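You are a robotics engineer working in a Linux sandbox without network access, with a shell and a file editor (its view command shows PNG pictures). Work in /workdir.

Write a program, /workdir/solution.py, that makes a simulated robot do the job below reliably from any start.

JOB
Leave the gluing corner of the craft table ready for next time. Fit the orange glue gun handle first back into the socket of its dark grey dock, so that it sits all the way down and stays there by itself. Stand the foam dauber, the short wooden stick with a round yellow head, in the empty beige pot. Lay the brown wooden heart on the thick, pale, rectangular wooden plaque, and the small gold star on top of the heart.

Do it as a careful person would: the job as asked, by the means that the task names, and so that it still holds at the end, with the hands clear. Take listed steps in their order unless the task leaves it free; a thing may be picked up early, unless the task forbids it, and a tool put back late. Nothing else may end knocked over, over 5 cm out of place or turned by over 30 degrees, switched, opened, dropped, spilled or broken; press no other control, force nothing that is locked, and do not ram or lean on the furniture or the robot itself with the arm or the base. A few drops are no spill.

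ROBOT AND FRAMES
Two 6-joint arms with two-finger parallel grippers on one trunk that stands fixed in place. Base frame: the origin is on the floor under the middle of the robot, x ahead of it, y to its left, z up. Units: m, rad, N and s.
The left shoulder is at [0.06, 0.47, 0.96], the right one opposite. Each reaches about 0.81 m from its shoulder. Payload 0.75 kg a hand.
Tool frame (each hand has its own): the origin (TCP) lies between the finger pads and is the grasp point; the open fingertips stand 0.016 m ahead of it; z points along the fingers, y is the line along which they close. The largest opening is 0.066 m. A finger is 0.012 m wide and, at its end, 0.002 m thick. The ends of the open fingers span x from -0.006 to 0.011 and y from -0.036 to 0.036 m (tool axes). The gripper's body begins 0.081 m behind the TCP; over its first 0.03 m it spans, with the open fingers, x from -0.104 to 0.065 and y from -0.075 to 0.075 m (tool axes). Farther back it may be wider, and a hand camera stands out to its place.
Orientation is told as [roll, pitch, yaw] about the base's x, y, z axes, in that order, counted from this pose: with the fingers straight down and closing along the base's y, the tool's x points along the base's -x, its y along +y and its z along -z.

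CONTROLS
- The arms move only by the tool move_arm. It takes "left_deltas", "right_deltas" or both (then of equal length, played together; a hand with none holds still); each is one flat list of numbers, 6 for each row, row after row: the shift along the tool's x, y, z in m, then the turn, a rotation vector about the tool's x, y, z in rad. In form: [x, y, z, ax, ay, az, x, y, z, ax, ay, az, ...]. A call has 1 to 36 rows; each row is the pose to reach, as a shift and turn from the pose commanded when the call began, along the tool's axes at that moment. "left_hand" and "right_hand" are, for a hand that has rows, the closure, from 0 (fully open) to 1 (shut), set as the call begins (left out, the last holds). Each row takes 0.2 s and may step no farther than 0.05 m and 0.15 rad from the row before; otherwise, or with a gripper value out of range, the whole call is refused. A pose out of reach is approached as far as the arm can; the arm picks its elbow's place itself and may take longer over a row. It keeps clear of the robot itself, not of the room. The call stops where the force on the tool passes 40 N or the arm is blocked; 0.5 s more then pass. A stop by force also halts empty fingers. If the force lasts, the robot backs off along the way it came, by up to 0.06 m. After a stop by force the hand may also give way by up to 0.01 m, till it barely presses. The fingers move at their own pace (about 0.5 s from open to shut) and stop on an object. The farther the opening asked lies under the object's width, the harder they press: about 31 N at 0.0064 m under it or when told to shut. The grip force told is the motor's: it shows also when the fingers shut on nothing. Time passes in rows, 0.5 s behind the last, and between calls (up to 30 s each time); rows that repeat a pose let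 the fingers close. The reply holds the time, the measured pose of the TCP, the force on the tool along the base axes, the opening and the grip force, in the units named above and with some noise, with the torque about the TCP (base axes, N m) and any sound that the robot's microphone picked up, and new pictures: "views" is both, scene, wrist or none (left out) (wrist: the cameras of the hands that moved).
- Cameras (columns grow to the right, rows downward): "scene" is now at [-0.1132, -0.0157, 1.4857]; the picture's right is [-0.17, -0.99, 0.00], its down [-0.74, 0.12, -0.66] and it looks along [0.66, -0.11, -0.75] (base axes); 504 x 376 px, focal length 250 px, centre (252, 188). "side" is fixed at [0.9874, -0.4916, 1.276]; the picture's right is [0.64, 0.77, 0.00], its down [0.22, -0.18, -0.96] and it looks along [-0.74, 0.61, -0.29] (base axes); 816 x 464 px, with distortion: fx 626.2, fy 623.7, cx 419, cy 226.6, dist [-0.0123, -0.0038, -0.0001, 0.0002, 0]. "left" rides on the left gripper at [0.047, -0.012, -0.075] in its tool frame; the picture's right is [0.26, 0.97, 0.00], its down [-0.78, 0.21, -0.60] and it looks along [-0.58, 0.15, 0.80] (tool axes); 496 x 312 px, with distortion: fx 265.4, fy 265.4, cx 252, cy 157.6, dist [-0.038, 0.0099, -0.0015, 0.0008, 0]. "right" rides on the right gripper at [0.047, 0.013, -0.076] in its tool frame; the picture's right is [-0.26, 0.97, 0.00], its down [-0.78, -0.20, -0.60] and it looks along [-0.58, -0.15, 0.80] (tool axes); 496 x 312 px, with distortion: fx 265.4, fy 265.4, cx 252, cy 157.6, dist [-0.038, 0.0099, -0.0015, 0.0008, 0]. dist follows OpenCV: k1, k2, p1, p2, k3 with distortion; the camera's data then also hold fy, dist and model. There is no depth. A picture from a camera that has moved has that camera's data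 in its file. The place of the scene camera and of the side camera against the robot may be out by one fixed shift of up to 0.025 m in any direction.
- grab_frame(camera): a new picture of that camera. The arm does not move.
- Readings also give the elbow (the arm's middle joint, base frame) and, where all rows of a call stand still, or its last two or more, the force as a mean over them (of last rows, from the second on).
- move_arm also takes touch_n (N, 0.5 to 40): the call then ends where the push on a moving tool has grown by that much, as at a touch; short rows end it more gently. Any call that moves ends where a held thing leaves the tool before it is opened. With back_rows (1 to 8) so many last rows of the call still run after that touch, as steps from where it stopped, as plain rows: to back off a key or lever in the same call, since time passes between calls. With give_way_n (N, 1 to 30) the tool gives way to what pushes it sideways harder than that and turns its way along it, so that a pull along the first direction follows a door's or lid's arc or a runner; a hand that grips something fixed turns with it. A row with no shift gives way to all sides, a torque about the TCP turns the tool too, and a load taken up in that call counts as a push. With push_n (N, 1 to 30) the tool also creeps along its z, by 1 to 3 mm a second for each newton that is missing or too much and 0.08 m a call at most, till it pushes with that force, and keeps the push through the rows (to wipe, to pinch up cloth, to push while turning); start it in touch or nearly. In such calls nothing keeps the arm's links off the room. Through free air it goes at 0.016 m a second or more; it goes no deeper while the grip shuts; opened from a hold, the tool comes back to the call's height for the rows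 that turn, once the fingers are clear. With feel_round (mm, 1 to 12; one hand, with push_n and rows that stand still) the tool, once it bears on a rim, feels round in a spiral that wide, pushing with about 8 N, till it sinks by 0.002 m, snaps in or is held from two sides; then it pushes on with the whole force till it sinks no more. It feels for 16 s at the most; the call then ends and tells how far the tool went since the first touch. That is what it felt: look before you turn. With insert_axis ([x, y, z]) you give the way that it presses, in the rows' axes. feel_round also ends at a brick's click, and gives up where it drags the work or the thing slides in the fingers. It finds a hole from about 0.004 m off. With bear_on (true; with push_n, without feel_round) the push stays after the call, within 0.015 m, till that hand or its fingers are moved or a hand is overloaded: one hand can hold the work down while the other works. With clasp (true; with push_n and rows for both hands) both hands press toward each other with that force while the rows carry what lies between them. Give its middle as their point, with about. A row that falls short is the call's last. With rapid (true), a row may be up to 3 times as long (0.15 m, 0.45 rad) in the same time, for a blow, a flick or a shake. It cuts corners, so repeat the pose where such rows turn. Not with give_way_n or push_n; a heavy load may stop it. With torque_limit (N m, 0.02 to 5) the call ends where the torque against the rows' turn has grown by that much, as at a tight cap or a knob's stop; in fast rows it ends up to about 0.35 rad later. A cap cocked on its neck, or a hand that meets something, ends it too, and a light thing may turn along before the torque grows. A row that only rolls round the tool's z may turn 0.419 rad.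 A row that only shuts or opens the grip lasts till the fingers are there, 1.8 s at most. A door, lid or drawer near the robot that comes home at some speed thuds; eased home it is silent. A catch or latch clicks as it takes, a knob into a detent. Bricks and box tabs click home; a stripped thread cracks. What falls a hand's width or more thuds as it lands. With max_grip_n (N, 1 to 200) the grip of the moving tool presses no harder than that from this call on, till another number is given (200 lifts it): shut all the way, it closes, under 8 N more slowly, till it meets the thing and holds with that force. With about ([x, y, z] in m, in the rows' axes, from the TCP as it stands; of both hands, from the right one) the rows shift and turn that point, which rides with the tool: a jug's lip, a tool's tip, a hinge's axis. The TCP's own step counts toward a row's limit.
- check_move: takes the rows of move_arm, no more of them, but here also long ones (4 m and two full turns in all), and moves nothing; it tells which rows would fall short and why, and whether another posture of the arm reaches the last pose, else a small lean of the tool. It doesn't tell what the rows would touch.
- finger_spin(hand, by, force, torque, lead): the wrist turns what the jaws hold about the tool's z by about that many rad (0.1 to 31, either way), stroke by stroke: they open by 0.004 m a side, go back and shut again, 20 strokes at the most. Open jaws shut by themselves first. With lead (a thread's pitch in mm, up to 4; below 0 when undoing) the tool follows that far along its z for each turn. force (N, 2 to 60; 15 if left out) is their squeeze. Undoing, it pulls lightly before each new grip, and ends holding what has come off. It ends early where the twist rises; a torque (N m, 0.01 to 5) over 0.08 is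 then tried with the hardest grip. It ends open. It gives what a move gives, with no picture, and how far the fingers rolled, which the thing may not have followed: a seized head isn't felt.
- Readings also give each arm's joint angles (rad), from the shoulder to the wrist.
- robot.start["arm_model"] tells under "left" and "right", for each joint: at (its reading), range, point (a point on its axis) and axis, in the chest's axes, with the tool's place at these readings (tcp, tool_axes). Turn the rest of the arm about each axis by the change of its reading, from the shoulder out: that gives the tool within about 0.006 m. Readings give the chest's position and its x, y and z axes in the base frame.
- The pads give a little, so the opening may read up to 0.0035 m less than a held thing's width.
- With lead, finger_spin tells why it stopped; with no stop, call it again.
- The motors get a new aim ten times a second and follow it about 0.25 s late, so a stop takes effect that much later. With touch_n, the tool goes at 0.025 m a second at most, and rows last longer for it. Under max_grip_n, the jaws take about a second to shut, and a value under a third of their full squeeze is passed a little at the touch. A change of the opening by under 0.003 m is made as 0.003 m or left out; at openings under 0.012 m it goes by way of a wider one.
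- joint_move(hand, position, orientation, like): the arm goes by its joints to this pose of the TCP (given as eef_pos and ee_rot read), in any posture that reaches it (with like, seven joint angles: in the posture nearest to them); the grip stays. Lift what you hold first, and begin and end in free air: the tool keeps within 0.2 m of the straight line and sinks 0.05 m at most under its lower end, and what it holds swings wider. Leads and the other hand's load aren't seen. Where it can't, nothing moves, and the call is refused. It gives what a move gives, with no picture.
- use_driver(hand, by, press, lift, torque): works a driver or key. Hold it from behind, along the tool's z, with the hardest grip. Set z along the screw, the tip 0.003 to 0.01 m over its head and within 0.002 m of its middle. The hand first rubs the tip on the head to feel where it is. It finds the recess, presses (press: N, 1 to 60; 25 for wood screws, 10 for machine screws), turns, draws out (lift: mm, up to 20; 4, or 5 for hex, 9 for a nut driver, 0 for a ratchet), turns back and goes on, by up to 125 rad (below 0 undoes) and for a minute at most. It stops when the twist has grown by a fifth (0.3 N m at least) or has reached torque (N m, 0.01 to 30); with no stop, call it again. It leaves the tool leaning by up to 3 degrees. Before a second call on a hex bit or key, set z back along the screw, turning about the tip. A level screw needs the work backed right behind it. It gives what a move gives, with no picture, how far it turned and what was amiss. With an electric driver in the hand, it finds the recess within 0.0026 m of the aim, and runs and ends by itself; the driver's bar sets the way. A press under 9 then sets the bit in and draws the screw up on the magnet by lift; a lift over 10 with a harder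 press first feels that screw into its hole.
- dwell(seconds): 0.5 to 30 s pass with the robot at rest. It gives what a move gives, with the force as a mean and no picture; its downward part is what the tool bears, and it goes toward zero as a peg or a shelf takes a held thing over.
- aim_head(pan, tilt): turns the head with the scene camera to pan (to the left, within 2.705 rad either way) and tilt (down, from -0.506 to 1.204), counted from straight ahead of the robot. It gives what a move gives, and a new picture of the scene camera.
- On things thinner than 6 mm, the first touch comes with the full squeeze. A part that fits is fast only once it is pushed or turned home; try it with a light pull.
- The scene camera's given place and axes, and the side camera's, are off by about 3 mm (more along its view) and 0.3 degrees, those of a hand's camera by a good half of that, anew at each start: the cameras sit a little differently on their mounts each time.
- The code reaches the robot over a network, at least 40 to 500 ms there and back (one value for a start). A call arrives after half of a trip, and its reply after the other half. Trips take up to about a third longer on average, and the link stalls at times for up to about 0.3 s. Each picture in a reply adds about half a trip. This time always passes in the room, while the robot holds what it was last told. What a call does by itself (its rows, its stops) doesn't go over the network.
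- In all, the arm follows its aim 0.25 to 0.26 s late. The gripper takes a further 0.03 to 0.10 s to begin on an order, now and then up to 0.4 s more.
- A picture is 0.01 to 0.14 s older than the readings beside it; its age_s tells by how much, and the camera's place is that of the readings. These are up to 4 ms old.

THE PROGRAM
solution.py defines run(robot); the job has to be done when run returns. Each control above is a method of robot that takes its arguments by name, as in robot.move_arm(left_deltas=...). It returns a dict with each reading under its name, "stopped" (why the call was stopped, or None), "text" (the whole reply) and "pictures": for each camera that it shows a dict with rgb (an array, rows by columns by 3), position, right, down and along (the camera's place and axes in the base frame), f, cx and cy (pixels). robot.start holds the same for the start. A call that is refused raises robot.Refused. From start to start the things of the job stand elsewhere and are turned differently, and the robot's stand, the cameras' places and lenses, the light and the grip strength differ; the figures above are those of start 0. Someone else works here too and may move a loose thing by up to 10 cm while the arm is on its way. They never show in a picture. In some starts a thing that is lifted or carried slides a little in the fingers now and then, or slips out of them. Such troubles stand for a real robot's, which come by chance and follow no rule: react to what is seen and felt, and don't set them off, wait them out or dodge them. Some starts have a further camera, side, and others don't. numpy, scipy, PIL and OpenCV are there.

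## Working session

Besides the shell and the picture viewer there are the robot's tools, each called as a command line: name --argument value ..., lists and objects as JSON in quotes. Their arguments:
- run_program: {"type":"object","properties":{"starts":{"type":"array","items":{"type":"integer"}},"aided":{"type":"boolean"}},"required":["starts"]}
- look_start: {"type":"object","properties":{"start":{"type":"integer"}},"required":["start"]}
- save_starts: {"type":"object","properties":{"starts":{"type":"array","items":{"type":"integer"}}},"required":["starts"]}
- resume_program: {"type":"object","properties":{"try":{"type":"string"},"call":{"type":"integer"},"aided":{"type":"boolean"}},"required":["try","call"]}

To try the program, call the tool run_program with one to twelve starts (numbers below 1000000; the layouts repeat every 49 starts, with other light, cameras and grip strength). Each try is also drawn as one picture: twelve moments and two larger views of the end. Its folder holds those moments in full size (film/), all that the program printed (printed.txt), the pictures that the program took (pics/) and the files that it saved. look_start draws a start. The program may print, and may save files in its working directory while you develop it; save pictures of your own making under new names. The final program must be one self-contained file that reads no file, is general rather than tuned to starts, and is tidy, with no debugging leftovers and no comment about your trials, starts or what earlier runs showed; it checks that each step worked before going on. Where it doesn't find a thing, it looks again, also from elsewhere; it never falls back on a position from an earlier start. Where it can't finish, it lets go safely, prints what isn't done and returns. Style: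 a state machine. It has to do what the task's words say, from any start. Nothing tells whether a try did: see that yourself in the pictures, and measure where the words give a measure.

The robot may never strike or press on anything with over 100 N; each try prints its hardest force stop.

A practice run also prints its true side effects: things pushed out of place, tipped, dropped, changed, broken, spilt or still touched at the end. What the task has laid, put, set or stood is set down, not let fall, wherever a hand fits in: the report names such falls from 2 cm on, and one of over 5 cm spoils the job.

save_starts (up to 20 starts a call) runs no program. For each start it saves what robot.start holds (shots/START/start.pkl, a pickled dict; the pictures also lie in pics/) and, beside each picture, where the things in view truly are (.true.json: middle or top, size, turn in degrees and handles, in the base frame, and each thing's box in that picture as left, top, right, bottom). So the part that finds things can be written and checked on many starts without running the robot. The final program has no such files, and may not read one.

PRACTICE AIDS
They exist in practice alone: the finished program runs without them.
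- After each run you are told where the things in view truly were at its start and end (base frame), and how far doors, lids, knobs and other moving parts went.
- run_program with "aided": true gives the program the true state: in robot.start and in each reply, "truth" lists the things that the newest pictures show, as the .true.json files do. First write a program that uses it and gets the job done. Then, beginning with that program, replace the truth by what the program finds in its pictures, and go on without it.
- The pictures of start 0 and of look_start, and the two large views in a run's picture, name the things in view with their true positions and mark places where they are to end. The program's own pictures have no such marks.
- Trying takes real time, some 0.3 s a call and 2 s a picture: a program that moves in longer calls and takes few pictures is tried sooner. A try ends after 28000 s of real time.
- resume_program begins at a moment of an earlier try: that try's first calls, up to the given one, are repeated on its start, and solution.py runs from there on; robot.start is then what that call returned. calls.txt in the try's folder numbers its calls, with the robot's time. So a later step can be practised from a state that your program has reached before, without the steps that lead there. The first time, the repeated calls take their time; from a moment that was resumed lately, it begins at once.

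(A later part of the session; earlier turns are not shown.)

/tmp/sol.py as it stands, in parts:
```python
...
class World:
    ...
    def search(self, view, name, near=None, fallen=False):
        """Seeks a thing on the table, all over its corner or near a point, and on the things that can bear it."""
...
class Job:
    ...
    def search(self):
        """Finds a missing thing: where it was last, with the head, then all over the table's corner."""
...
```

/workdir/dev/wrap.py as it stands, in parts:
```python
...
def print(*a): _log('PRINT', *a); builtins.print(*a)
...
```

run_program --starts '[98,99,100,101,102,103,104,105,106,107,108,109]' --aided false

```text
start 98: the program ran to its end; ended at 871 s after 315 calls; force stops 0; side effects: none; picture: runs/029_start98/film.png
truly, at the start (base frame, m): glue gun middle [0.57, -0.103, 0.928], turned -180.0 degrees; glue dock top [0.62, 0.05, 0.876], turned -90.0 degrees; foam dauber middle [0.33, 0.082, 0.91], turned 23.0 degrees; stir stick pot middle [0.412, 0.111, 0.9], turned 36.0 degrees; wooden heart middle [0.395, -0.044, 0.865], turned 73.0 degrees; pine plaque middle [0.413, -0.203, 0.867], turned 166.0 degrees; star charm middle [0.478, -0.115, 0.862], turned -43.0 degrees; gold foil seal middle [0.36, 0.22, 0.874], turned -180.0 degrees; gold foil seal middle [0.42, 0.22, 0.874], turned -180.0 degrees; foil seal rack middle [0.42, 0.22, 0.867], turned -180.0 degrees; gold foil seal middle [0.48, 0.22, 0.874], turned -180.0 degrees; glue gun dock power switch middle [0.56, 0.091, 0.879], slid to 0.0 (shut 0.0, open 0.012); glue gun trigger middle [0.57, -0.077, 0.938], turned to -0.0 degrees (shut 0.0, open 15.0); glue gun dock middle [0.58, 0.05, 0.881], turned -90.0 degrees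; seal embosser lever middle [0.39, 0.465, 0.993], turned to -0.0 degrees (shut 0.0, open 55.0); seal embosser middle [0.39, 0.42, 0.888], turned 0.0 degrees
truly, at the end (base frame, m): glue gun middle [0.614, 0.048, 0.944], turned -90.0 degrees; glue dock top [0.62, 0.05, 0.876], turned -90.0 degrees; foam dauber middle [0.412, 0.111, 0.914], turned 18.0 degrees; stir stick pot middle [0.412, 0.111, 0.9], turned 35.0 degrees; wooden heart middle [0.423, -0.2, 0.879], turned -24.0 degrees; pine plaque middle [0.413, -0.203, 0.867], turned 166.0 degrees; star charm middle [0.423, -0.2, 0.886], turned -35.0 degrees; seal embosser lever middle [0.39, 0.465, 0.993], turned to -0.0 degrees (shut 0.0, open 55.0); seal embosser middle [0.39, 0.42, 0.888], turned 0.0 degrees; gold foil seal middle [0.36, 0.22, 0.874], turned -180.0 degrees; gold foil seal middle [0.42, 0.22, 0.874], turned -180.0 degrees; foil seal rack middle [0.42, 0.22, 0.867], turned -180.0 degrees; gold foil seal middle [0.48, 0.22, 0.874], turned -180.0 degrees
truly, parts that move: glue gun dock power switch slides from 0 (shut) to 12 (open) mm: 0 at the start, 0 to 0 on the way, 0 at the end; glue gun trigger turns from 0 (shut) to 15 (open) degrees: -0 at the start, -0 to -0 on the way, -0 at the end; seal embosser lever turns from 0 (shut) to 55 (open) degrees: -0 at the start, -0 to -0 on the way, -0 at the end; roller embosser crank turns from 0 (shut) to 360 (open) degrees: 0 at the start, 0 to 0 on the way, 0 at the end
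GRIP: the left arm was stopped: stopped in row 9 (left hand): the held thing left the tool; the commanded pose is now the measured one
GRIP: the left arm was stopped: stopped in row 8 (left hand): the held thing left the tool; the commanded pose is now the measured one
CARRY: the right arm was stopped: stopped in row 11 (right hand): the held thing left the tool; the commanded pose is now the measured one
The gluing corner is ready.
calls 315 real 1401s

start 99: the program ran to its end; ended at 476 s after 172 calls; force stops 0; side effects: none; picture: runs/029_start99/film.png
truly, at the start (base frame, m): glue gun middle [0.57, -0.054, 0.928], turned 180.0 degrees; glue dock top [0.62, 0.1, 0.876], turned -90.0 degrees; foam dauber middle [0.418, 0.08, 0.91], turned 73.0 degrees; stir stick pot middle [0.43, 0.19, 0.9], turned 114.0 degrees; wooden heart middle [0.357, -0.005, 0.865], turned 161.0 degrees; pine plaque middle [0.373, -0.137, 0.867], turned 178.0 degrees; star charm middle [0.626, -0.121, 0.862], turned -43.0 degrees; gold foil seal middle [0.36, 0.27, 0.874], turned 180.0 degrees; gold foil seal middle [0.42, 0.27, 0.874], turned 180.0 degrees; foil seal rack middle [0.42, 0.27, 0.867], turned 180.0 degrees; gold foil seal middle [0.48, 0.27, 0.874], turned 180.0 degrees; glue gun trigger middle [0.57, -0.028, 0.938], turned to -0.0 degrees (shut 0.0, open 15.0); glue gun dock power switch middle [0.56, 0.141, 0.879], slid to 0.0 (shut 0.0, open 0.012); glue gun dock middle [0.58, 0.1, 0.881], turned -90.0 degrees; seal embosser lever middle [0.39, 0.515, 0.993], turned to -0.0 degrees (shut 0.0, open 55.0)
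truly, at the end (base frame, m): glue gun middle [0.615, 0.1, 0.944], turned -90.0 degrees; glue dock top [0.62, 0.1, 0.876], turned -90.0 degrees; foam dauber middle [0.43, 0.19, 0.914], turned 84.0 degrees; stir stick pot middle [0.43, 0.19, 0.9], turned 114.0 degrees; wooden heart middle [0.374, -0.135, 0.879], turned 148.0 degrees; pine plaque middle [0.373, -0.135, 0.867], turned 178.0 degrees; star charm middle [0.375, -0.136, 0.886], turned -4.0 degrees; seal embosser lever middle [0.39, 0.515, 0.993], turned to -0.0 degrees (shut 0.0, open 55.0); seal embosser middle [0.39, 0.47, 0.888], turned 0.0 degrees; gold foil seal middle [0.36, 0.27, 0.874], turned 180.0 degrees; gold foil seal middle [0.42, 0.27, 0.874], turned 180.0 degrees; foil seal rack middle [0.42, 0.27, 0.867], turned 180.0 degrees; gold foil seal middle [0.48, 0.27, 0.874], turned 180.0 degrees
truly, parts that move: glue gun trigger turns from 0 (shut) to 15 (open) degrees: -0 at the start, -0 to -0 on the way, -0 at the end; glue gun dock power switch slides from 0 (shut) to 12 (open) mm: 0 at the start, 0 to 0 on the way, 0 at the end; seal embosser lever turns from 0 (shut) to 55 (open) degrees: -0 at the start, -0 to -0 on the way, -0 at the end; roller embosser crank turns from 0 (shut) to 360 (open) degrees: 0 at the start, 0 to 0 on the way, 0 at the end
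The gluing corner is ready.
calls 172 real 776s

start 100: the program ran to its end; ended at 511 s after 189 calls; force stops 0; side effects: none; picture: runs/029_start100/film.png
truly, at the start (base frame, m): glue gun middle [0.57, -0.053, 0.928], turned -180.0 degrees; glue dock top [0.62, 0.1, 0.876], turned -90.0 degrees; foam dauber middle [0.32, 0.143, 0.91], turned -100.0 degrees; stir stick pot middle [0.389, 0.129, 0.9], turned -88.0 degrees; wooden heart middle [0.398, 0.021, 0.865], turned 50.0 degrees; pine plaque middle [0.452, -0.122, 0.867], turned 174.0 degrees; star charm middle [0.513, -0.026, 0.862], turned -19.0 degrees; gold foil seal middle [0.36, 0.27, 0.874], turned -180.0 degrees; gold foil seal middle [0.42, 0.27, 0.874], turned -180.0 degrees; foil seal rack middle [0.42, 0.27, 0.867], turned -180.0 degrees; gold foil seal middle [0.48, 0.27, 0.874], turned -180.0 degrees; glue gun dock power switch middle [0.56, 0.141, 0.879], slid to 0.0 (shut 0.0, open 0.012); glue gun trigger middle [0.57, -0.027, 0.938], turned to -0.0 degrees (shut 0.0, open 15.0); glue gun dock middle [0.58, 0.1, 0.881], turned -90.0 degrees; seal embosser lever middle [0.39, 0.515, 0.993], turned to -0.0 degrees (shut 0.0, open 55.0)
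truly, at the end (base frame, m): glue gun middle [0.616, 0.101, 0.944], turned -91.0 degrees; glue dock top [0.62, 0.1, 0.876], turned -90.0 degrees; foam dauber middle [0.39, 0.13, 0.914], turned -103.0 degrees; stir stick pot middle [0.389, 0.129, 0.9], turned -88.0 degrees; wooden heart middle [0.455, -0.123, 0.879], turned 35.0 degrees; pine plaque middle [0.452, -0.122, 0.867], turned 174.0 degrees; star charm middle [0.455, -0.122, 0.886], turned -27.0 degrees; seal embosser lever middle [0.39, 0.515, 0.993], turned to -0.0 degrees (shut 0.0, open 55.0); seal embosser middle [0.39, 0.47, 0.888], turned 0.0 degrees; gold foil seal middle [0.36, 0.27, 0.874], turned -180.0 degrees; gold foil seal middle [0.42, 0.27, 0.874], turned -180.0 degrees; foil seal rack middle [0.42, 0.27, 0.867], turned -180.0 degrees; gold foil seal middle [0.48, 0.27, 0.874], turned -180.0 degrees
truly, parts that move: glue gun dock power switch slides from 0 (shut) to 12 (open) mm: 0 at the start, 0 to 0 on the way, 0 at the end; glue gun trigger turns from 0 (shut) to 15 (open) degrees: -0 at the start, -0 to -0 on the way, -0 at the end; seal embosser lever turns from 0 (shut) to 55 (open) degrees: -0 at the start, -0 to -0 on the way, -0 at the end; roller embosser crank turns from 0 (shut) to 360 (open) degrees: 0 at the start, 0 to 0 on the way, 0 at the end
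LOWER: the gun has caught on the rim
The gluing corner is ready.
calls 189 real 856s

start 101: the program ran to its end; ended at 337 s after 142 calls; force stops 0; side effects: none; picture: runs/029_start101/film.png
truly, at the start (base frame, m): glue gun middle [0.507, -0.229, 0.928], turned 135.0 degrees; glue dock top [0.651, -0.156, 0.876], turned -135.0 degrees; foam dauber middle [0.52, -0.027, 0.91], turned -110.0 degrees; stir stick pot middle [0.503, 0.076, 0.9], turned -76.0 degrees; wooden heart middle [0.399, -0.049, 0.865], turned -9.0 degrees; pine plaque middle [0.304, -0.16, 0.867], turned -118.0 degrees; star charm middle [0.427, -0.234, 0.862], turned -36.0 degrees; glue gun trigger middle [0.525, -0.21, 0.938], turned to -0.0 degrees (shut 0.0, open 15.0); glue gun dock middle [0.622, -0.127, 0.881], turned -135.0 degrees; seal embosser lever middle [0.782, 0.301, 0.993], turned to -0.0 degrees (shut 0.0, open 55.0); gold foil seal middle [0.587, 0.148, 0.874], turned 135.0 degrees
truly, at the end (base frame, m): glue gun middle [0.648, -0.149, 0.944], turned -135.0 degrees; glue dock top [0.651, -0.156, 0.876], turned -135.0 degrees; foam dauber middle [0.502, 0.074, 0.914], turned -88.0 degrees; stir stick pot middle [0.503, 0.076, 0.9], turned -76.0 degrees; wooden heart middle [0.311, -0.156, 0.879], turned -9.0 degrees; pine plaque middle [0.304, -0.16, 0.867], turned -118.0 degrees; star charm middle [0.311, -0.154, 0.886], turned -12.0 degrees
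truly, parts that move: glue gun trigger turns from 0 (shut) to 15 (open) degrees: -0 at the start, -0 to -0 on the way, -0 at the end; seal embosser lever turns from 0 (shut) to 55 (open) degrees: -0 at the start, -0 to -0 on the way, -0 at the end; glue gun dock power switch slides from 0 (shut) to 12 (open) mm: 0 at the start, 0 to 0 on the way, 0 at the end; roller embosser crank turns from 0 (shut) to 360 (open) degrees: 0 at the start, 0 to 0 on the way, 0 at the end
The gluing corner is ready.
calls 142 real 584s

start 102: the program ran to its end; ended at 324 s after 139 calls; force stops 0; side effects: none; picture: runs/029_start102/film.png
truly, at the start (base frame, m): glue gun middle [0.57, -0.004, 0.928], turned 180.0 degrees; glue dock top [0.62, 0.15, 0.876], turned -90.0 degrees; foam dauber middle [0.438, 0.142, 0.91], turned -55.0 degrees; stir stick pot middle [0.329, 0.206, 0.9], turned -109.0 degrees; wooden heart middle [0.359, 0.053, 0.865], turned -123.0 degrees; pine plaque middle [0.369, -0.091, 0.867], turned -52.0 degrees; star charm middle [0.505, 0.018, 0.862], turned 149.0 degrees; gold foil seal middle [0.36, 0.32, 0.874], turned 180.0 degrees; gold foil seal middle [0.42, 0.32, 0.874], turned 180.0 degrees; foil seal rack middle [0.42, 0.32, 0.867], turned 180.0 degrees; gold foil seal middle [0.48, 0.32, 0.874], turned 180.0 degrees; glue gun trigger middle [0.57, 0.022, 0.938], turned to -0.0 degrees (shut 0.0, open 15.0); glue gun dock power switch middle [0.56, 0.191, 0.879], slid to 0.0 (shut 0.0, open 0.012); glue gun dock middle [0.58, 0.15, 0.881], turned -90.0 degrees; greeting card middle [0.637, 0.285, 0.874], turned 180.0 degrees; seal embosser lever middle [0.39, 0.565, 0.993], turned to -0.0 degrees (shut 0.0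, open 55.0)
truly, at the end (base frame, m): glue gun middle [0.614, 0.151, 0.944], turned -91.0 degrees; glue dock top [0.62, 0.15, 0.876], turned -90.0 degrees; foam dauber middle [0.33, 0.205, 0.914], turned -54.0 degrees; stir stick pot middle [0.329, 0.206, 0.9], turned -109.0 degrees; wooden heart middle [0.368, -0.094, 0.879], turned -171.0 degrees; pine plaque middle [0.369, -0.09, 0.867], turned -52.0 degrees; star charm middle [0.367, -0.096, 0.886], turned 133.0 degrees; seal embosser lever middle [0.39, 0.565, 0.993], turned to -0.0 degrees (shut 0.0, open 55.0); seal embosser middle [0.39, 0.52, 0.888], turned 0.0 degrees; gold foil seal middle [0.36, 0.32, 0.874], turned 180.0 degrees; gold foil seal middle [0.42, 0.32, 0.874], turned 180.0 degrees; foil seal rack middle [0.42, 0.32, 0.867], turned 180.0 degrees; gold foil seal middle [0.48, 0.32, 0.874], turned 180.0 degrees
truly, parts that move: glue gun trigger turns from 0 (shut) to 15 (open) degrees: -0 at the start, -0 to -0 on the way, -0 at the end; glue gun dock power switch slides from 0 (shut) to 12 (open) mm: 0 at the start, 0 to 0 on the way, 0 at the end; seal embosser lever turns from 0 (shut) to 55 (open) degrees: -0 at the start, -0 to -0 on the way, -0 at the end
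The gluing corner is ready.
calls 139 real 554s

start 103: the program ran to its end; ended at 362 s after 170 calls; force stops 0; side effects: none; picture: runs/029_start103/film.png
truly, at the start (base frame, m): glue gun middle [0.57, -0.053, 0.928], turned -180.0 degrees; glue dock top [0.62, 0.1, 0.876], turned -90.0 degrees; foam dauber middle [0.42, 0.099, 0.91], turned -10.0 degrees; stir stick pot middle [0.338, 0.164, 0.9], turned -68.0 degrees; wooden heart middle [0.405, -0.01, 0.865], turned 84.0 degrees; pine plaque middle [0.423, -0.132, 0.867], turned -21.0 degrees; star charm middle [0.509, -0.11, 0.862], turned 162.0 degrees; gold foil seal middle [0.36, 0.27, 0.874], turned -180.0 degrees; gold foil seal middle [0.42, 0.27, 0.874], turned -180.0 degrees; foil seal rack middle [0.42, 0.27, 0.867], turned -180.0 degrees; glue gun trigger middle [0.57, -0.027, 0.938], turned to -0.0 degrees (shut 0.0, open 15.0); gold foil seal middle [0.48, 0.27, 0.874], turned -180.0 degrees; glue gun dock power switch middle [0.56, 0.141, 0.879], slid to 0.0 (shut 0.0, open 0.012); glue gun dock middle [0.58, 0.1, 0.881], turned -90.0 degrees; seal embosser lever middle [0.39, 0.515, 0.993], turned to -0.0 degrees (shut 0.0, open 55.0)
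truly, at the end (base frame, m): glue gun middle [0.613, 0.101, 0.944], turned -89.0 degrees; glue dock top [0.62, 0.1, 0.876], turned -90.0 degrees; foam dauber middle [0.337, 0.163, 0.914], turned -2.0 degrees; stir stick pot middle [0.338, 0.164, 0.9], turned -68.0 degrees; wooden heart middle [0.425, -0.131, 0.879], turned 60.0 degrees; pine plaque middle [0.423, -0.132, 0.867], turned -21.0 degrees; star charm middle [0.423, -0.13, 0.886], turned 163.0 degrees; seal embosser lever middle [0.39, 0.515, 0.993], turned to -0.0 degrees (shut 0.0, open 55.0); seal embosser middle [0.39, 0.47, 0.888], turned 0.0 degrees; gold foil seal middle [0.36, 0.27, 0.874], turned -180.0 degrees; gold foil seal middle [0.42, 0.27, 0.874], turned -180.0 degrees; foil seal rack middle [0.42, 0.27, 0.867], turned -180.0 degrees; gold foil seal middle [0.48, 0.27, 0.874], turned -180.0 degrees
truly, parts that move: glue gun trigger turns from 0 (shut) to 15 (open) degrees: -0 at the start, -0 to -0 on the way, -0 at the end; glue gun dock power switch slides from 0 (shut) to 12 (open) mm: 0 at the start, 0 to 0 on the way, 0 at the end; seal embosser lever turns from 0 (shut) to 55 (open) degrees: -0 at the start, -0 to -0 on the way, -0 at the end; roller embosser crank turns from 0 (shut) to 360 (open) degrees: 0 at the start, 0 to 0 on the way, 0 at the end
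The gluing corner is ready.
calls 170 real 602s

start 104: the program ran to its end; ended at 784 s after 312 calls; force stops 0; side effects: stick pot was pushed out of place; picture: runs/029_start104/film.png
truly, at the start (base frame, m): glue gun middle [0.57, -0.054, 0.928], turned 180.0 degrees; glue dock top [0.62, 0.1, 0.876], turned -90.0 degrees; foam dauber middle [0.334, 0.087, 0.91], turned -64.0 degrees; stir stick pot middle [0.394, 0.16, 0.9], turned -174.0 degrees; wooden heart middle [0.37, -0.007, 0.865], turned 83.0 degrees; pine plaque middle [0.421, -0.147, 0.867], turned 40.0 degrees; star charm middle [0.511, -0.142, 0.862], turned 155.0 degrees; gold foil seal middle [0.36, 0.27, 0.874], turned 180.0 degrees; gold foil seal middle [0.42, 0.27, 0.874], turned 180.0 degrees; foil seal rack middle [0.42, 0.27, 0.867], turned 180.0 degrees; gold foil seal middle [0.48, 0.27, 0.874], turned 180.0 degrees; glue gun dock power switch middle [0.56, 0.141, 0.879], slid to 0.0 (shut 0.0, open 0.012); glue gun dock middle [0.58, 0.1, 0.881], turned -90.0 degrees; seal embosser lever middle [0.39, 0.515, 0.993], turned to -0.0 degrees (shut 0.0, open 55.0); seal embosser middle [0.39, 0.47, 0.888], turned 0.0 degrees
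truly, at the end (base frame, m): glue gun middle [0.616, 0.102, 0.944], turned -89.0 degrees; glue dock top [0.62, 0.1, 0.876], turned -90.0 degrees; foam dauber middle [0.474, 0.207, 0.914], turned 47.0 degrees; stir stick pot middle [0.473, 0.208, 0.9], turned -57.0 degrees; wooden heart middle [0.423, -0.146, 0.879], turned 41.0 degrees; pine plaque middle [0.421, -0.147, 0.867], turned 40.0 degrees; star charm middle [0.424, -0.144, 0.886], turned 154.0 degrees; seal embosser lever middle [0.39, 0.515, 0.993], turned to -0.0 degrees (shut 0.0, open 55.0); seal embosser middle [0.39, 0.47, 0.888], turned 0.0 degrees; gold foil seal middle [0.36, 0.27, 0.874], turned 180.0 degrees; gold foil seal middle [0.42, 0.27, 0.874], turned 180.0 degrees; foil seal rack middle [0.42, 0.27, 0.867], turned 180.0 degrees; gold foil seal middle [0.48, 0.27, 0.874], turned 180.0 degrees
truly, parts that move: glue gun dock power switch slides from 0 (shut) to 12 (open) mm: 0 at the start, 0 to 0 on the way, 0 at the end; seal embosser lever turns from 0 (shut) to 55 (open) degrees: -0 at the start, -0 to -0 on the way, -0 at the end; glue gun trigger turns from 0 (shut) to 15 (open) degrees: -0 at the start, -0 to -0 on the way, -0 at the end; roller embosser crank turns from 0 (shut) to 360 (open) degrees: 0 at the start, 0 to 0 on the way, 0 at the end
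LOWER: the pictures do not show how the dauber is held
LOWER: the pictures do not show how the dauber is held
The gluing corner is ready.
calls 312 real 1345s

start 105: the program ran to its end; ended at 377 s after 167 calls; force stops 0; side effects: none; picture: runs/029_start105/film.png
truly, at the start (base frame, m): glue gun middle [0.57, -0.054, 0.928], turned 180.0 degrees; glue dock top [0.62, 0.1, 0.876], turned -90.0 degrees; foam dauber middle [0.385, 0.104, 0.91], turned -28.0 degrees; stir stick pot middle [0.384, 0.183, 0.9], turned 57.0 degrees; wooden heart middle [0.347, 0.027, 0.865], turned 172.0 degrees; pine plaque middle [0.385, -0.114, 0.867], turned -35.0 degrees; star charm middle [0.474, -0.126, 0.862], turned -106.0 degrees; gold foil seal middle [0.36, 0.27, 0.874], turned 180.0 degrees; gold foil seal middle [0.42, 0.27, 0.874], turned 180.0 degrees; foil seal rack middle [0.42, 0.27, 0.867], turned 180.0 degrees; glue gun trigger middle [0.57, -0.028, 0.938], turned to -0.0 degrees (shut 0.0, open 15.0); gold foil seal middle [0.48, 0.27, 0.874], turned 180.0 degrees; glue gun dock power switch middle [0.56, 0.141, 0.879], slid to 0.0 (shut 0.0, open 0.012); glue gun dock middle [0.58, 0.1, 0.881], turned -90.0 degrees; seal embosser lever middle [0.39, 0.515, 0.993], turned to -0.0 degrees (shut 0.0, open 55.0)
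truly, at the end (base frame, m): glue gun middle [0.614, 0.1, 0.944], turned -90.0 degrees; glue dock top [0.62, 0.1, 0.876], turned -90.0 degrees; foam dauber middle [0.384, 0.182, 0.914], turned -19.0 degrees; stir stick pot middle [0.384, 0.183, 0.9], turned 57.0 degrees; wooden heart middle [0.385, -0.115, 0.879], turned 124.0 degrees; pine plaque middle [0.385, -0.114, 0.867], turned -35.0 degrees; star charm middle [0.381, -0.117, 0.886], turned -100.0 degrees; seal embosser lever middle [0.39, 0.515, 0.993], turned to -0.0 degrees (shut 0.0, open 55.0); seal embosser middle [0.39, 0.47, 0.888], turned 0.0 degrees; gold foil seal middle [0.36, 0.27, 0.874], turned 180.0 degrees; gold foil seal middle [0.42, 0.27, 0.874], turned 180.0 degrees; foil seal rack middle [0.42, 0.27, 0.867], turned 180.0 degrees; gold foil seal middle [0.48, 0.27, 0.874], turned 180.0 degrees
truly, parts that move: glue gun trigger turns from 0 (shut) to 15 (open) degrees: -0 at the start, -0 to -0 on the way, -0 at the end; glue gun dock power switch slides from 0 (shut) to 12 (open) mm: 0 at the start, 0 to 0 on the way, 0 at the end; seal embosser lever turns from 0 (shut) to 55 (open) degrees: -0 at the start, -0 to -0 on the way, -0 at the end; roller embosser crank turns from 0 (shut) to 360 (open) degrees: 0 at the start, 0 to 0 on the way, 0 at the end
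The gluing corner is ready.
calls 167 real 615s

start 106: the program ran to its end; ended at 415 s after 170 calls; force stops 0; side effects: none; picture: runs/029_start106/film.png
truly, at the start (base frame, m): glue gun middle [0.57, -0.104, 0.928], turned 180.0 degrees; glue dock top [0.62, 0.05, 0.876], turned -90.0 degrees; foam dauber middle [0.336, 0.061, 0.91], turned 165.0 degrees; stir stick pot middle [0.436, 0.078, 0.9], turned -89.0 degrees; wooden heart middle [0.404, -0.029, 0.865], turned -161.0 degrees; pine plaque middle [0.362, -0.173, 0.867], turned -20.0 degrees; star charm middle [0.47, -0.155, 0.862], turned 93.0 degrees; gold foil seal middle [0.36, 0.22, 0.874], turned 180.0 degrees; gold foil seal middle [0.42, 0.22, 0.874], turned 180.0 degrees; foil seal rack middle [0.42, 0.22, 0.867], turned 180.0 degrees; gold foil seal middle [0.48, 0.22, 0.874], turned 180.0 degrees; glue gun dock power switch middle [0.56, 0.091, 0.879], slid to 0.0 (shut 0.0, open 0.012); glue gun trigger middle [0.57, -0.078, 0.938], turned to -0.0 degrees (shut 0.0, open 15.0); seal embosser lever middle [0.39, 0.465, 0.993], turned to -0.0 degrees (shut 0.0, open 55.0); glue gun dock middle [0.58, 0.05, 0.881], turned -90.0 degrees; seal embosser middle [0.39, 0.42, 0.888], turned 0.0 degrees
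truly, at the end (base frame, m): glue gun middle [0.614, 0.05, 0.944], turned -90.0 degrees; glue dock top [0.62, 0.05, 0.876], turned -90.0 degrees; foam dauber middle [0.437, 0.079, 0.914], turned 178.0 degrees; stir stick pot middle [0.436, 0.078, 0.9], turned -89.0 degrees; wooden heart middle [0.365, -0.17, 0.879], turned 169.0 degrees; pine plaque middle [0.363, -0.171, 0.867], turned -20.0 degrees; star charm middle [0.363, -0.169, 0.886], turned 101.0 degrees; seal embosser lever middle [0.39, 0.465, 0.993], turned to -0.0 degrees (shut 0.0, open 55.0); seal embosser middle [0.39, 0.42, 0.888], turned 0.0 degrees; gold foil seal middle [0.36, 0.22, 0.874], turned 180.0 degrees; gold foil seal middle [0.42, 0.22, 0.874], turned 180.0 degrees; foil seal rack middle [0.42, 0.22, 0.867], turned 180.0 degrees; gold foil seal middle [0.48, 0.22, 0.874], turned 180.0 degrees
truly, parts that move: glue gun dock power switch slides from 0 (shut) to 12 (open) mm: 0 at the start, 0 to 0 on the way, 0 at the end; glue gun trigger turns from 0 (shut) to 15 (open) degrees: -0 at the start, -0 to -0 on the way, -0 at the end; seal embosser lever turns from 0 (shut) to 55 (open) degrees: -0 at the start, -0 to -0 on the way, -0 at the end; roller embosser crank turns from 0 (shut) to 360 (open) degrees: 0 at the start, 0 to 0 on the way, 0 at the end
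The gluing corner is ready.
calls 170 real 690s

start 107: the program ran to its end; ended at 385 s after 165 calls; force stops 0; side effects: none; picture: runs/029_start107/film.png
truly, at the start (base frame, m): glue gun middle [0.57, -0.054, 0.928], turned 180.0 degrees; glue dock top [0.62, 0.1, 0.876], turned -90.0 degrees; foam dauber middle [0.442, 0.032, 0.91], turned 107.0 degrees; stir stick pot middle [0.364, 0.178, 0.9], turned -32.0 degrees; wooden heart middle [0.354, -0.013, 0.865], turned 99.0 degrees; pine plaque middle [0.395, -0.153, 0.867], turned 7.0 degrees; star charm middle [0.515, -0.143, 0.862], turned 5.0 degrees; gold foil seal middle [0.36, 0.27, 0.874], turned 180.0 degrees; gold foil seal middle [0.42, 0.27, 0.874], turned 180.0 degrees; foil seal rack middle [0.42, 0.27, 0.867], turned 180.0 degrees; glue gun trigger middle [0.57, -0.028, 0.938], turned to -0.0 degrees (shut 0.0, open 15.0); gold foil seal middle [0.48, 0.27, 0.874], turned 180.0 degrees; glue gun dock power switch middle [0.56, 0.141, 0.879], slid to 0.0 (shut 0.0, open 0.012); glue gun dock middle [0.58, 0.1, 0.881], turned -90.0 degrees
truly, at the end (base frame, m): glue gun middle [0.614, 0.1, 0.944], turned -90.0 degrees; glue dock top [0.62, 0.1, 0.876], turned -90.0 degrees; foam dauber middle [0.365, 0.177, 0.914], turned 89.0 degrees; stir stick pot middle [0.364, 0.178, 0.9], turned -32.0 degrees; wooden heart middle [0.391, -0.151, 0.879], turned 86.0 degrees; pine plaque middle [0.395, -0.153, 0.867], turned 7.0 degrees; star charm middle [0.389, -0.151, 0.886], turned 26.0 degrees; seal embosser lever middle [0.39, 0.515, 0.993], turned to -0.0 degrees (shut 0.0, open 55.0); seal embosser middle [0.39, 0.47, 0.888], turned 0.0 degrees; gold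 foil seal middle [0.36, 0.27, 0.874], turned 180.0 degrees; gold foil seal middle [0.42, 0.27, 0.874], turned 180.0 degrees; foil seal rack middle [0.42, 0.27, 0.867], turned 180.0 degrees; gold foil seal middle [0.48, 0.27, 0.874], turned 180.0 degrees
truly, parts that move: glue gun trigger turns from 0 (shut) to 15 (open) degrees: -0 at the start, -0 to -0 on the way, -0 at the end; glue gun dock power switch slides from 0 (shut) to 12 (open) mm: 0 at the start, 0 to 0 on the way, 0 at the end; seal embosser lever turns from 0 (shut) to 55 (open) degrees: -0 at the start, -0 to -0 on the way, -0 at the end; roller embosser crank turns from 0 (shut) to 360 (open) degrees: 0 at the start, 0 to 0 on the way, 0 at the end
The gluing corner is ready.
calls 165 real 653s

start 108: the program ran to its end; ended at 460 s after 195 calls; force stops 0; side effects: none; picture: runs/029_start108/film.png
truly, at the start (base frame, m): glue gun middle [0.57, -0.053, 0.928], turned -180.0 degrees; glue dock top [0.62, 0.1, 0.876], turned -90.0 degrees; foam dauber middle [0.319, 0.089, 0.91], turned -32.0 degrees; stir stick pot middle [0.344, 0.185, 0.9], turned 86.0 degrees; wooden heart middle [0.425, 0.077, 0.865], turned -84.0 degrees; pine plaque middle [0.374, -0.139, 0.867], turned -61.0 degrees; star charm middle [0.467, -0.106, 0.862], turned 37.0 degrees; gold foil seal middle [0.36, 0.27, 0.874], turned -180.0 degrees; gold foil seal middle [0.42, 0.27, 0.874], turned -180.0 degrees; foil seal rack middle [0.42, 0.27, 0.867], turned -180.0 degrees; glue gun trigger middle [0.57, -0.027, 0.938], turned to -0.0 degrees (shut 0.0, open 15.0); gold foil seal middle [0.48, 0.27, 0.874], turned -180.0 degrees; glue gun dock power switch middle [0.56, 0.141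, 0.879], slid to 0.0 (shut 0.0, open 0.012); glue gun dock middle [0.58, 0.1, 0.881], turned -90.0 degrees; seal embosser lever middle [0.39, 0.515, 0.993], turned to -0.0 degrees (shut 0.0, open 55.0)
truly, at the end (base frame, m): glue gun middle [0.612, 0.1, 0.944], turned -90.0 degrees; glue dock top [0.62, 0.1, 0.876], turned -90.0 degrees; foam dauber middle [0.344, 0.185, 0.914], turned -31.0 degrees; stir stick pot middle [0.344, 0.185, 0.9], turned 86.0 degrees; wooden heart middle [0.374, -0.139, 0.879], turned -122.0 degrees; pine plaque middle [0.374, -0.139, 0.867], turned -61.0 degrees; star charm middle [0.378, -0.138, 0.886], turned 39.0 degrees; seal embosser lever middle [0.39, 0.515, 0.993], turned to -0.0 degrees (shut 0.0, open 55.0); seal embosser middle [0.39, 0.47, 0.888], turned 0.0 degrees; gold foil seal middle [0.36, 0.27, 0.874], turned -180.0 degrees; gold foil seal middle [0.42, 0.27, 0.874], turned -180.0 degrees; foil seal rack middle [0.42, 0.27, 0.867], turned -180.0 degrees; gold foil seal middle [0.48, 0.27, 0.874], turned -180.0 degrees
truly, parts that move: glue gun trigger turns from 0 (shut) to 15 (open) degrees: -0 at the start, -0 to -0 on the way, -0 at the end; glue gun dock power switch slides from 0 (shut) to 12 (open) mm: 0 at the start, 0 to 0 on the way, 0 at the end; seal embosser lever turns from 0 (shut) to 55 (open) degrees: -0 at the start, -0 to -0 on the way, -0 at the end; roller embosser crank turns from 0 (shut) to 360 (open) degrees: 0 at the start, 0 to 0 on the way, 0 at the end
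The gluing corner is ready.
calls 195 real 762s

start 109: the program ran to its end; ended at 426 s after 180 calls; force stops 0; side effects: none; picture: runs/029_start109/film.png
truly, at the start (base frame, m): glue gun middle [0.57, -0.053, 0.928], turned -180.0 degrees; glue dock top [0.62, 0.1, 0.876], turned -90.0 degrees; foam dauber middle [0.35, 0.096, 0.91], turned -156.0 degrees; stir stick pot middle [0.389, 0.179, 0.9], turned -25.0 degrees; wooden heart middle [0.5, -0.06, 0.865], turned -87.0 degrees; pine plaque middle [0.38, -0.145, 0.867], turned 78.0 degrees; star charm middle [0.585, -0.182, 0.862], turned -31.0 degrees; gold foil seal middle [0.36, 0.27, 0.874], turned -180.0 degrees; gold foil seal middle [0.42, 0.27, 0.874], turned -180.0 degrees; foil seal rack middle [0.42, 0.27, 0.867], turned -180.0 degrees; glue gun trigger middle [0.57, -0.027, 0.938], turned to -0.0 degrees (shut 0.0, open 15.0); gold foil seal middle [0.48, 0.27, 0.874], turned -180.0 degrees; glue gun dock power switch middle [0.56, 0.141, 0.879], slid to 0.0 (shut 0.0, open 0.012); glue gun dock middle [0.58, 0.1, 0.881], turned -90.0 degrees
truly, at the end (base frame, m): glue gun middle [0.616, 0.103, 0.944], turned -90.0 degrees; glue dock top [0.62, 0.1, 0.876], turned -90.0 degrees; foam dauber middle [0.389, 0.178, 0.914], turned -160.0 degrees; stir stick pot middle [0.389, 0.179, 0.9], turned -25.0 degrees; wooden heart middle [0.386, -0.145, 0.879], turned -91.0 degrees; pine plaque middle [0.38, -0.145, 0.867], turned 78.0 degrees; star charm middle [0.389, -0.143, 0.886], turned 29.0 degrees; seal embosser lever middle [0.39, 0.515, 0.993], turned to -0.0 degrees (shut 0.0, open 55.0); seal embosser middle [0.39, 0.47, 0.888], turned 0.0 degrees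; gold foil seal middle [0.36, 0.27, 0.874], turned -180.0 degrees; gold foil seal middle [0.42, 0.27, 0.874], turned -180.0 degrees; foil seal rack middle [0.42, 0.27, 0.867], turned -180.0 degrees; gold foil seal middle [0.48, 0.27, 0.874], turned -180.0 degrees
truly, parts that move: glue gun trigger turns from 0 (shut) to 15 (open) degrees: -0 at the start, -0 to -0 on the way, -0 at the end; glue gun dock power switch slides from 0 (shut) to 12 (open) mm: 0 at the start, 0 to 0 on the way, 0 at the end; seal embosser lever turns from 0 (shut) to 55 (open) degrees: -0 at the start, -0 to -0 on the way, -0 at the end; roller embosser crank turns from 0 (shut) to 360 (open) degrees: 0 at the start, 0 to 0 on the way, 0 at the end
The gluing corner is ready.
calls 180 real 707s
```

```bash
cd /workdir; grep -n "^[A-Z]\|leg " runs/029_start104/log.txt | cut -c1-190 | awk '/dauber/{f=1} f' | head -70
```

```text
90:  leg dauber left   tilt 0 at [ 0.  3. 94.] roll 0 q [-0.95, 0.4, 1.36, -0.0, 1.38, -2.4]
91:REACH (295s) dauber
102:GRIP (332s) dauber
105:CARRY (340s) dauber
107:LOWER (346s) dauber
124:RELEASE (393s) dauber
130:PLAN (406s) dauber
131:  leg heart right   tilt 20 at [-11.9  -1.9  19.4] roll 0 q [0.85, 0.76, 1.05, 0.36, 1.35, -1.64]
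132:REACH (406s) heart
144:GRIP (437s) heart
147:CARRY (444s) heart
151:LOWER (451s) heart
167:RELEASE (492s) heart
174:PLAN (511s) heart
175:  leg dauber left   tilt 10 at [-1.9  0.  94.4] roll 0 q [-0.68, 0.4, 1.38, -0.11, 1.5, 2.48]
176:REACH (514s) dauber
186:GRIP (544s) dauber
189:CARRY (562s) dauber
197:LOWER (599s) dauber
202:PRINT LOWER: the pictures do not show how the dauber is held
203:RECOVER (621s) dauber
205:CARRY (626s) dauber
206:SEARCH (626s) dauber
227:CARRY (740s) dauber
228:SEARCH (740s) dauber
249:CARRY (840s) dauber
250:SEARCH (840s) dauber
271:CARRY (947s) dauber
272:SEARCH (947s) dauber
293:CARRY (1055s) dauber
296:LOWER (1080s) dauber
301:PRINT LOWER: the pictures do not show how the dauber is held
302:RECOVER (1097s) dauber
304:CARRY (1103s) dauber
307:LOWER (1122s) dauber
323:RELEASE (1178s) dauber
334:PLAN (1219s) dauber
335:PLAN (1219s) dauber
336:  leg star right   tilt 10 at [-5.   1.6 16.1] roll -0 q [0.68, 0.69, 1.15, -0.14, 1.18, -2.29]
337:REACH (1221s) star
347:GRIP (1254s) star
350:CARRY (1263s) star
354:LOWER (1271s) star
369:RELEASE (1316s) star
375:PLAN (1328s) star
376:INSPECT (1328s) star
380:FINISH (1345s) star
381:SET_ASIDE (1345s) star
382:PRINT The gluing corner is ready.
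383:END dock [615.6 100.4 859.7] yaw 180 tilt 0.2
384:END gun [617.1 103.1 875.9] yaw -179 tilt 0.6
385:END heart [ 417.7 -145.7  874.6] yaw 41 tilt 0.4
386:END pot [468.5 205.9 860. ] yaw 0 tilt 0.0
387:END dauber [457.4 203.8 864. ] yaw 0 tilt 0.0
388:END plaque [ 416.5 -146.8  859.5] yaw 40 tilt 0.2
389:END star [ 420.1 -144.   884.5] yaw 10 tilt 0.6
```

View /workdir/runs/029_start104/film.png

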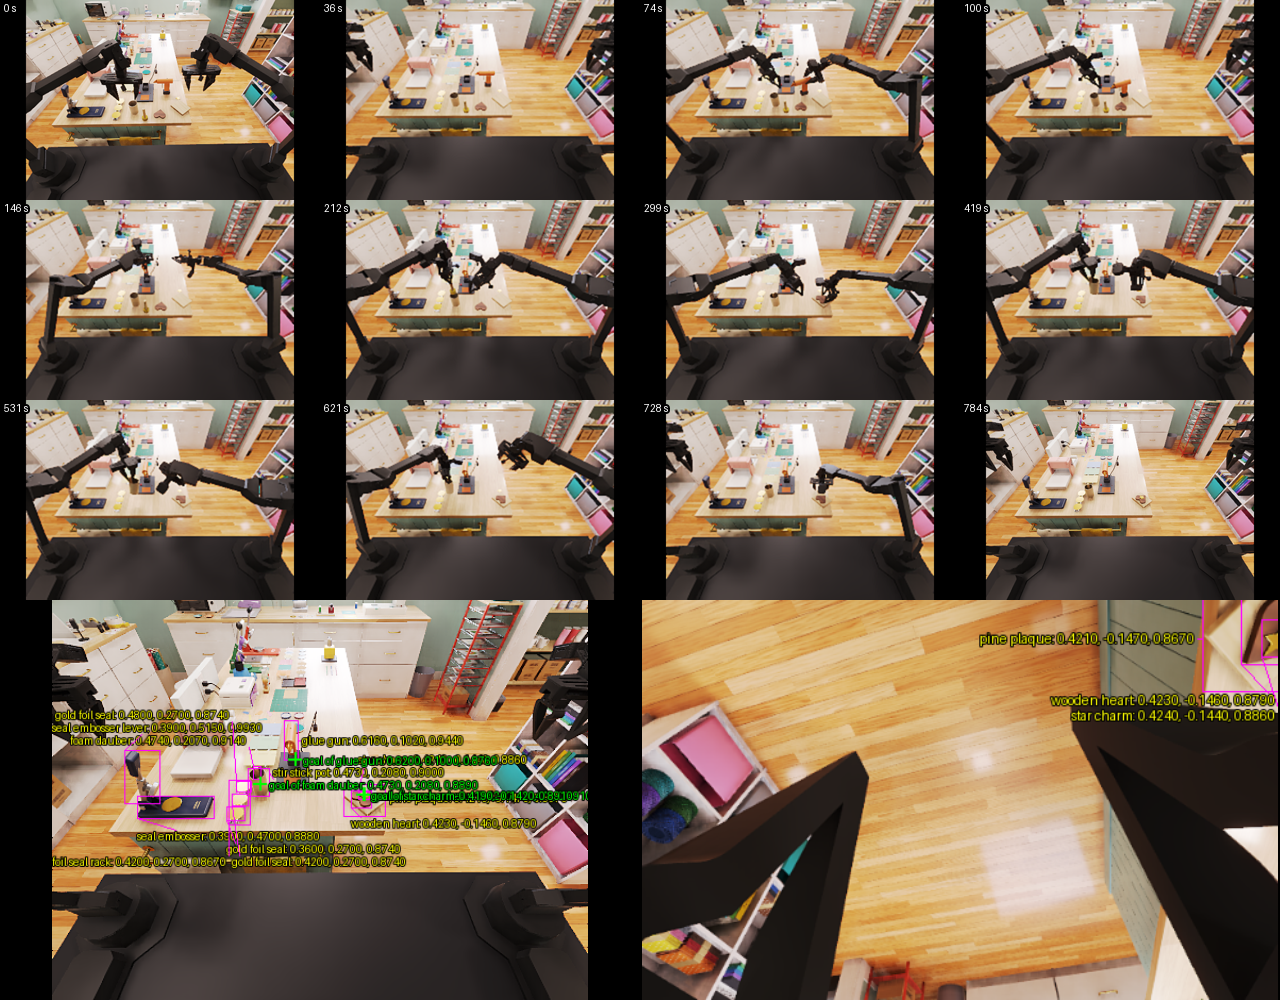

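```bash
cd /workdir; sed -n '107,131p;151,206p' runs/029_start104/log.txt | python -c "
import sys,re
for l in sys.stdin:
    l=re.sub(r' \|([a-z]{3})(\??)[^|\n]*?(?= \||$)',lambda m:m.group(0) if re.search('pot|dau',m.group(1)) else '',l.rstrip())
    print(re.sub(r' +',' ',l)[:200])"
```

```text
LOWER (346s) dauber
 84 t212 r to [ 312.4 27.9 1074.5] err [-1.2 2.1 2.6] 0.4deg F [ -8 -14 -6] w 65.8
 85 SEE right 0.1s |POT 89 56 99 d0.2,0.1 |DAU 67 75 99 d1.9,1.1
 86 SEE left 0.1s |POT 43 69 59 d0.3,0.1 |DAU 70 94 99 d2.0,0.7
 86 HOLD 0.83 -> 0.83 d0.0,0.0 0.0s
 87 t217 l to [ 390.7 164.7 1044.9] err [-0.3 0.4 -2. ] 0.4deg F [ 2 -2 7] w 14.5
 88 SEE right 0.1s |POT 80 57 99 d0.0,0.0 |DAU 67 73 99 d0.6,0.5
 89 SEE left 0.1s |POT 46 70 59 d0.1,0.0 |DAU 69 92 99 d0.4,1.0
 89 HOLD 0.83 -> 0.83 d0.0,0.0 0.0s
 90 t222 l to [ 391. 164.7 1039.7] err [0.1 0.4 0.8] 0.2deg F [ 15 -14 4] w 14.5
 91 SEE right 0.1s |POT 81 54 85 d0.0,0.0 |DAU 67 74 99 d1.0,0.7
 92 SEE left 0.1s |POT 46 68 59 d0.1,0.2 |DAU 70 92 99 d1.0,1.2
 92 HOLD 0.83 -> 0.83 d0.0,0.0 0.0s
 93 t226 l to [ 391. 164.7 1034.7] err [0.1 0.2 0.7] 0.4deg F [ 15 -15 5] w 14.5
 94 t228 l to [ 390.3 164.3 1018.5] err [-0.6 -0.2 1.4] 0.3deg F [-2 1 0] w 14.5
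 95 t231 l to [390. 164.2 965.4] err [-0.7 -0.2 0.2] 0.3deg F [ 0 -1 6] w 14.5
 96 t233 l to [391.4 163.9 952.5] err [ 0.6 -0.5 1.5] 0.4deg F [ 4 -6 13] w 14.5
RELEASE (393s) dauber
 97 fingers left -> 34.5 force 0.0
 98 t238 l to [392.1 165.7 986.3] err [0.3 0.7 0.8] 0.3deg F [ 2 -1 -8] w 34.5
 99 t241 l to [ 392.9 165.3 1078.1] err [ 0.7 0.2 -2.5] 0.2deg F [-15 14 -10] w 66.1
 100 SEE right 0.3s |pot 92 57 99 d0.1,0.0 |DAU 99 81 99 d8.5,3.8
 101 SEE left 0.3s |pot 78 73 75 d0.0,0.1 |DAU? 99 31 83 d0.0,0.0
PLAN (406s) dauber
 leg heart right tilt 20 at [-11.9 -1.9 19.4] roll 0 q [0.85, 0.76, 1.05, 0.36, 1.35, -1.64]
LOWER (451s) heart
 117 t283 l to [ 326. 14.7 1037.9] err [-0.6 -0.2 1.7] 0.4deg F [-10 14 -5] w 66.1
 118 SEE left 0.1s |HEA 77 94 99 d0.7,0.1 |PLA 72 75 99 d0.1,0.0
 119 SEE right 0.2s |HEA 85 91 84 d0.3,1.4 |pot 92 52 88 d0.2,0.0 |PLA 35 76 99 d0.6,0.1
 119 HOLD 0.88 -> 0.88 d0.0,0.0 0.0s
 120 t288 r to [ 408.5 -157.5 903.7] err [-1. -0.7 -5.3] 0.7deg F [-8 -5 1] w 64.4
 121 t290 r to [ 410.5 -157.4 910. ] err [ 1. -0.6 1.1] 0.1deg F [ 3 4 -6] w 64.4
 122 SEE left 0.1s |HEA 74 92 82 d0.4,0.6 |PLA 77 77 99 d0.1,0.0
 123 SEE right 0.1s |HEA 84 85 76 d0.1,0.4 |pot 92 55 73 d0.1,0.0 |PLA 36 72 99 d0.1,0.0
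 123 HOLD 0.78 -> 0.78 d0.0,0.0 0.0s
 124 t295 r to [ 409.6 -155.2 901.4] err [0.2 1.1 0.5] 0.3deg F [2 0 5] w 64.4
 125 SEE left 0.1s |HEA 73 93 80 d0.3,0.7 |PLA 79 69 66 d0.1,0.0
 126 SEE right 0.1s |HEA 84 90 75 d0.4,0.5 |pot 37 63 99 d0.1,0.0 |PLA 37 76 95 d0.1,0.0
 126 HOLD 0.84 -> 0.84 d0.0,0.0 0.0s
 127 t299 r to [ 409.7 -155.8 895. ] err [ 0.4 0.5 -0.8] 0.4deg F [3 2 5] w 64.4
 128 t301 r to [ 409.7 -155.5 893.1] err [0.4 0.8 2.3] 0.3deg F [ 3 1 10] w 64.4
RELEASE (492s) heart
 129 fingers right -> 66.1 force 0.1
 130 t306 r to [ 415. -177. 897.3] err [ 1.1 -0. 0.7] 0.3deg F [12 10 -4] w 66.1
 131 t308 r to [ 413.3 -184.5 925.3] err [-1. -1.6 -1.8] 0.2deg F [-2 -1 -8] w 66.1
 132 t311 r to [ 414.9 -201. 1020.8] err [-0.1 -2. 0. ] 0.3deg F [ 2 2 -7] w 66.1
 133 SEE left 0.1s |HEA 99 95 98 d1.4,0.6
 134 SEE right 0.7s |HEA 99 94 98 d0.9,0.7 |pot 92 50 99 d0.1,0.0 |dau 99 86 99 d14.0,0.0
PLAN (511s) heart
 leg dauber left tilt 10 at [-1.9 0. 94.4] roll 0 q [-0.68, 0.4, 1.38, -0.11, 1.5, 2.48]
REACH (514s) dauber
 135 t321 r to [ 303. -472.8 1198.8] err [-1.6 -2.9 3. ] 0.9deg F [ 2 1 -6] w 66.1
 136 t327 l to [ 402.8 177.6 1087.2] err [ 2.5 -1.2 -1.7] 0.4deg F [-18 14 -12] w 66.1
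 137 SEE left 0.1s |pot 72 71 79 d0.4,0.1 |DAU 99 71 63 d2.2,0.7
 138 t331 l to [ 391.7 177.5 1021.9] err [-2.4 1.1 2.5] 0.3deg F [ 16 -14 4] w 58.0
 139 SEE left 0.1s |pot 80 87 79 d0.0,0.0 |DAU 99 67 60 d0.1,0.2
 140 t334 l to [391.4 176.4 981.2] err [ 0.4 -0.1 -1.3] 0.2deg F [ 2 -1 6] w 58.0
 141 SEE left 0.1s |pot 74 88 79 d0.0,0.0 |DAU 99 82 0 d0.2,0.4
 142 t337 l to [389.6 176.8 963.4] err [ 0.2 0.3 -0.1] 0.3deg F [ 2 -1 7] w 58.0
 143 t339 l to [387.5 176.3 953.7] err [-1.2 -0.2 -0.8] 0.1deg F [ 2 -1 5] w 58.0
GRIP (544s) dauber
 144 fingers left -> 18.6 force 32.9
 145 t350 l to [ 388.5 174.6 1052.9] err [ 0.3 -2.3 -3.1] 0.1deg F [-16 13 -11] w 18.0
CARRY (562s) dauber
 146 t355 r to [ 313.1 40.3 1089.9] err [-1. 0.7 -4.1] 1.0deg F [ -8 -14 -4] w 66.1
 147 SEE right 0.3s |pot? 91 16 27 d0.0,0.0 |DAU? 69 26 70 d0.0,0.0
 148 SEE left 0.1s |pot? 28 10 0 d0.0,0.0 |DAU? 72 25 0 d0.0,0.0
 148 HOLD 0.17 -> 0.17 d0.0,0.0 1.6s
 149 t360 l to [ 388.8 174.9 1056.4] err [-0.5 0.7 -1.6] 0.3deg F [-15 12 -10] w 18.0
 150 t366 r to [ 301.6 -472. 1199.9] err [-3.1 -2.2 4.1] 2.0deg F [8 0 5] w 66.1
 151 t368 l to [ 389.2 160. 1056.8] err [0.8 1. 1.2] 0.4deg F [ 19 -16 7] w 18.0
LOWER (599s) dauber
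 153 t376 r to [ 441. -34.7 1098.1] err [-0.2 1.1 -0.3] 0.3deg F [-13 -13 -7] w 66.1
 154 SEE right 0.2s |POT? 89 18 21 d0.0,0.0 |DAU? 69 27 6 d0.0,0.0
 155 SEE left 0.4s |POT? 18 13 59 d0.3,0.0 |DAU? 72 18 0 d1.1,0.3
 155 HOLD 0.14 -> 0.14 d0.0,0.0 2.4s
PRINT LOWER: the pictures do not show how the dauber is held
RECOVER (621s) dauber
 156 t382 l to [ 387.7 159.7 1066.9] err [-0.8 -0.2 3.2] 0.4deg F [-13 12 -12] w 18.0
CARRY (626s) dauber
SEARCH (626s) dauber
```

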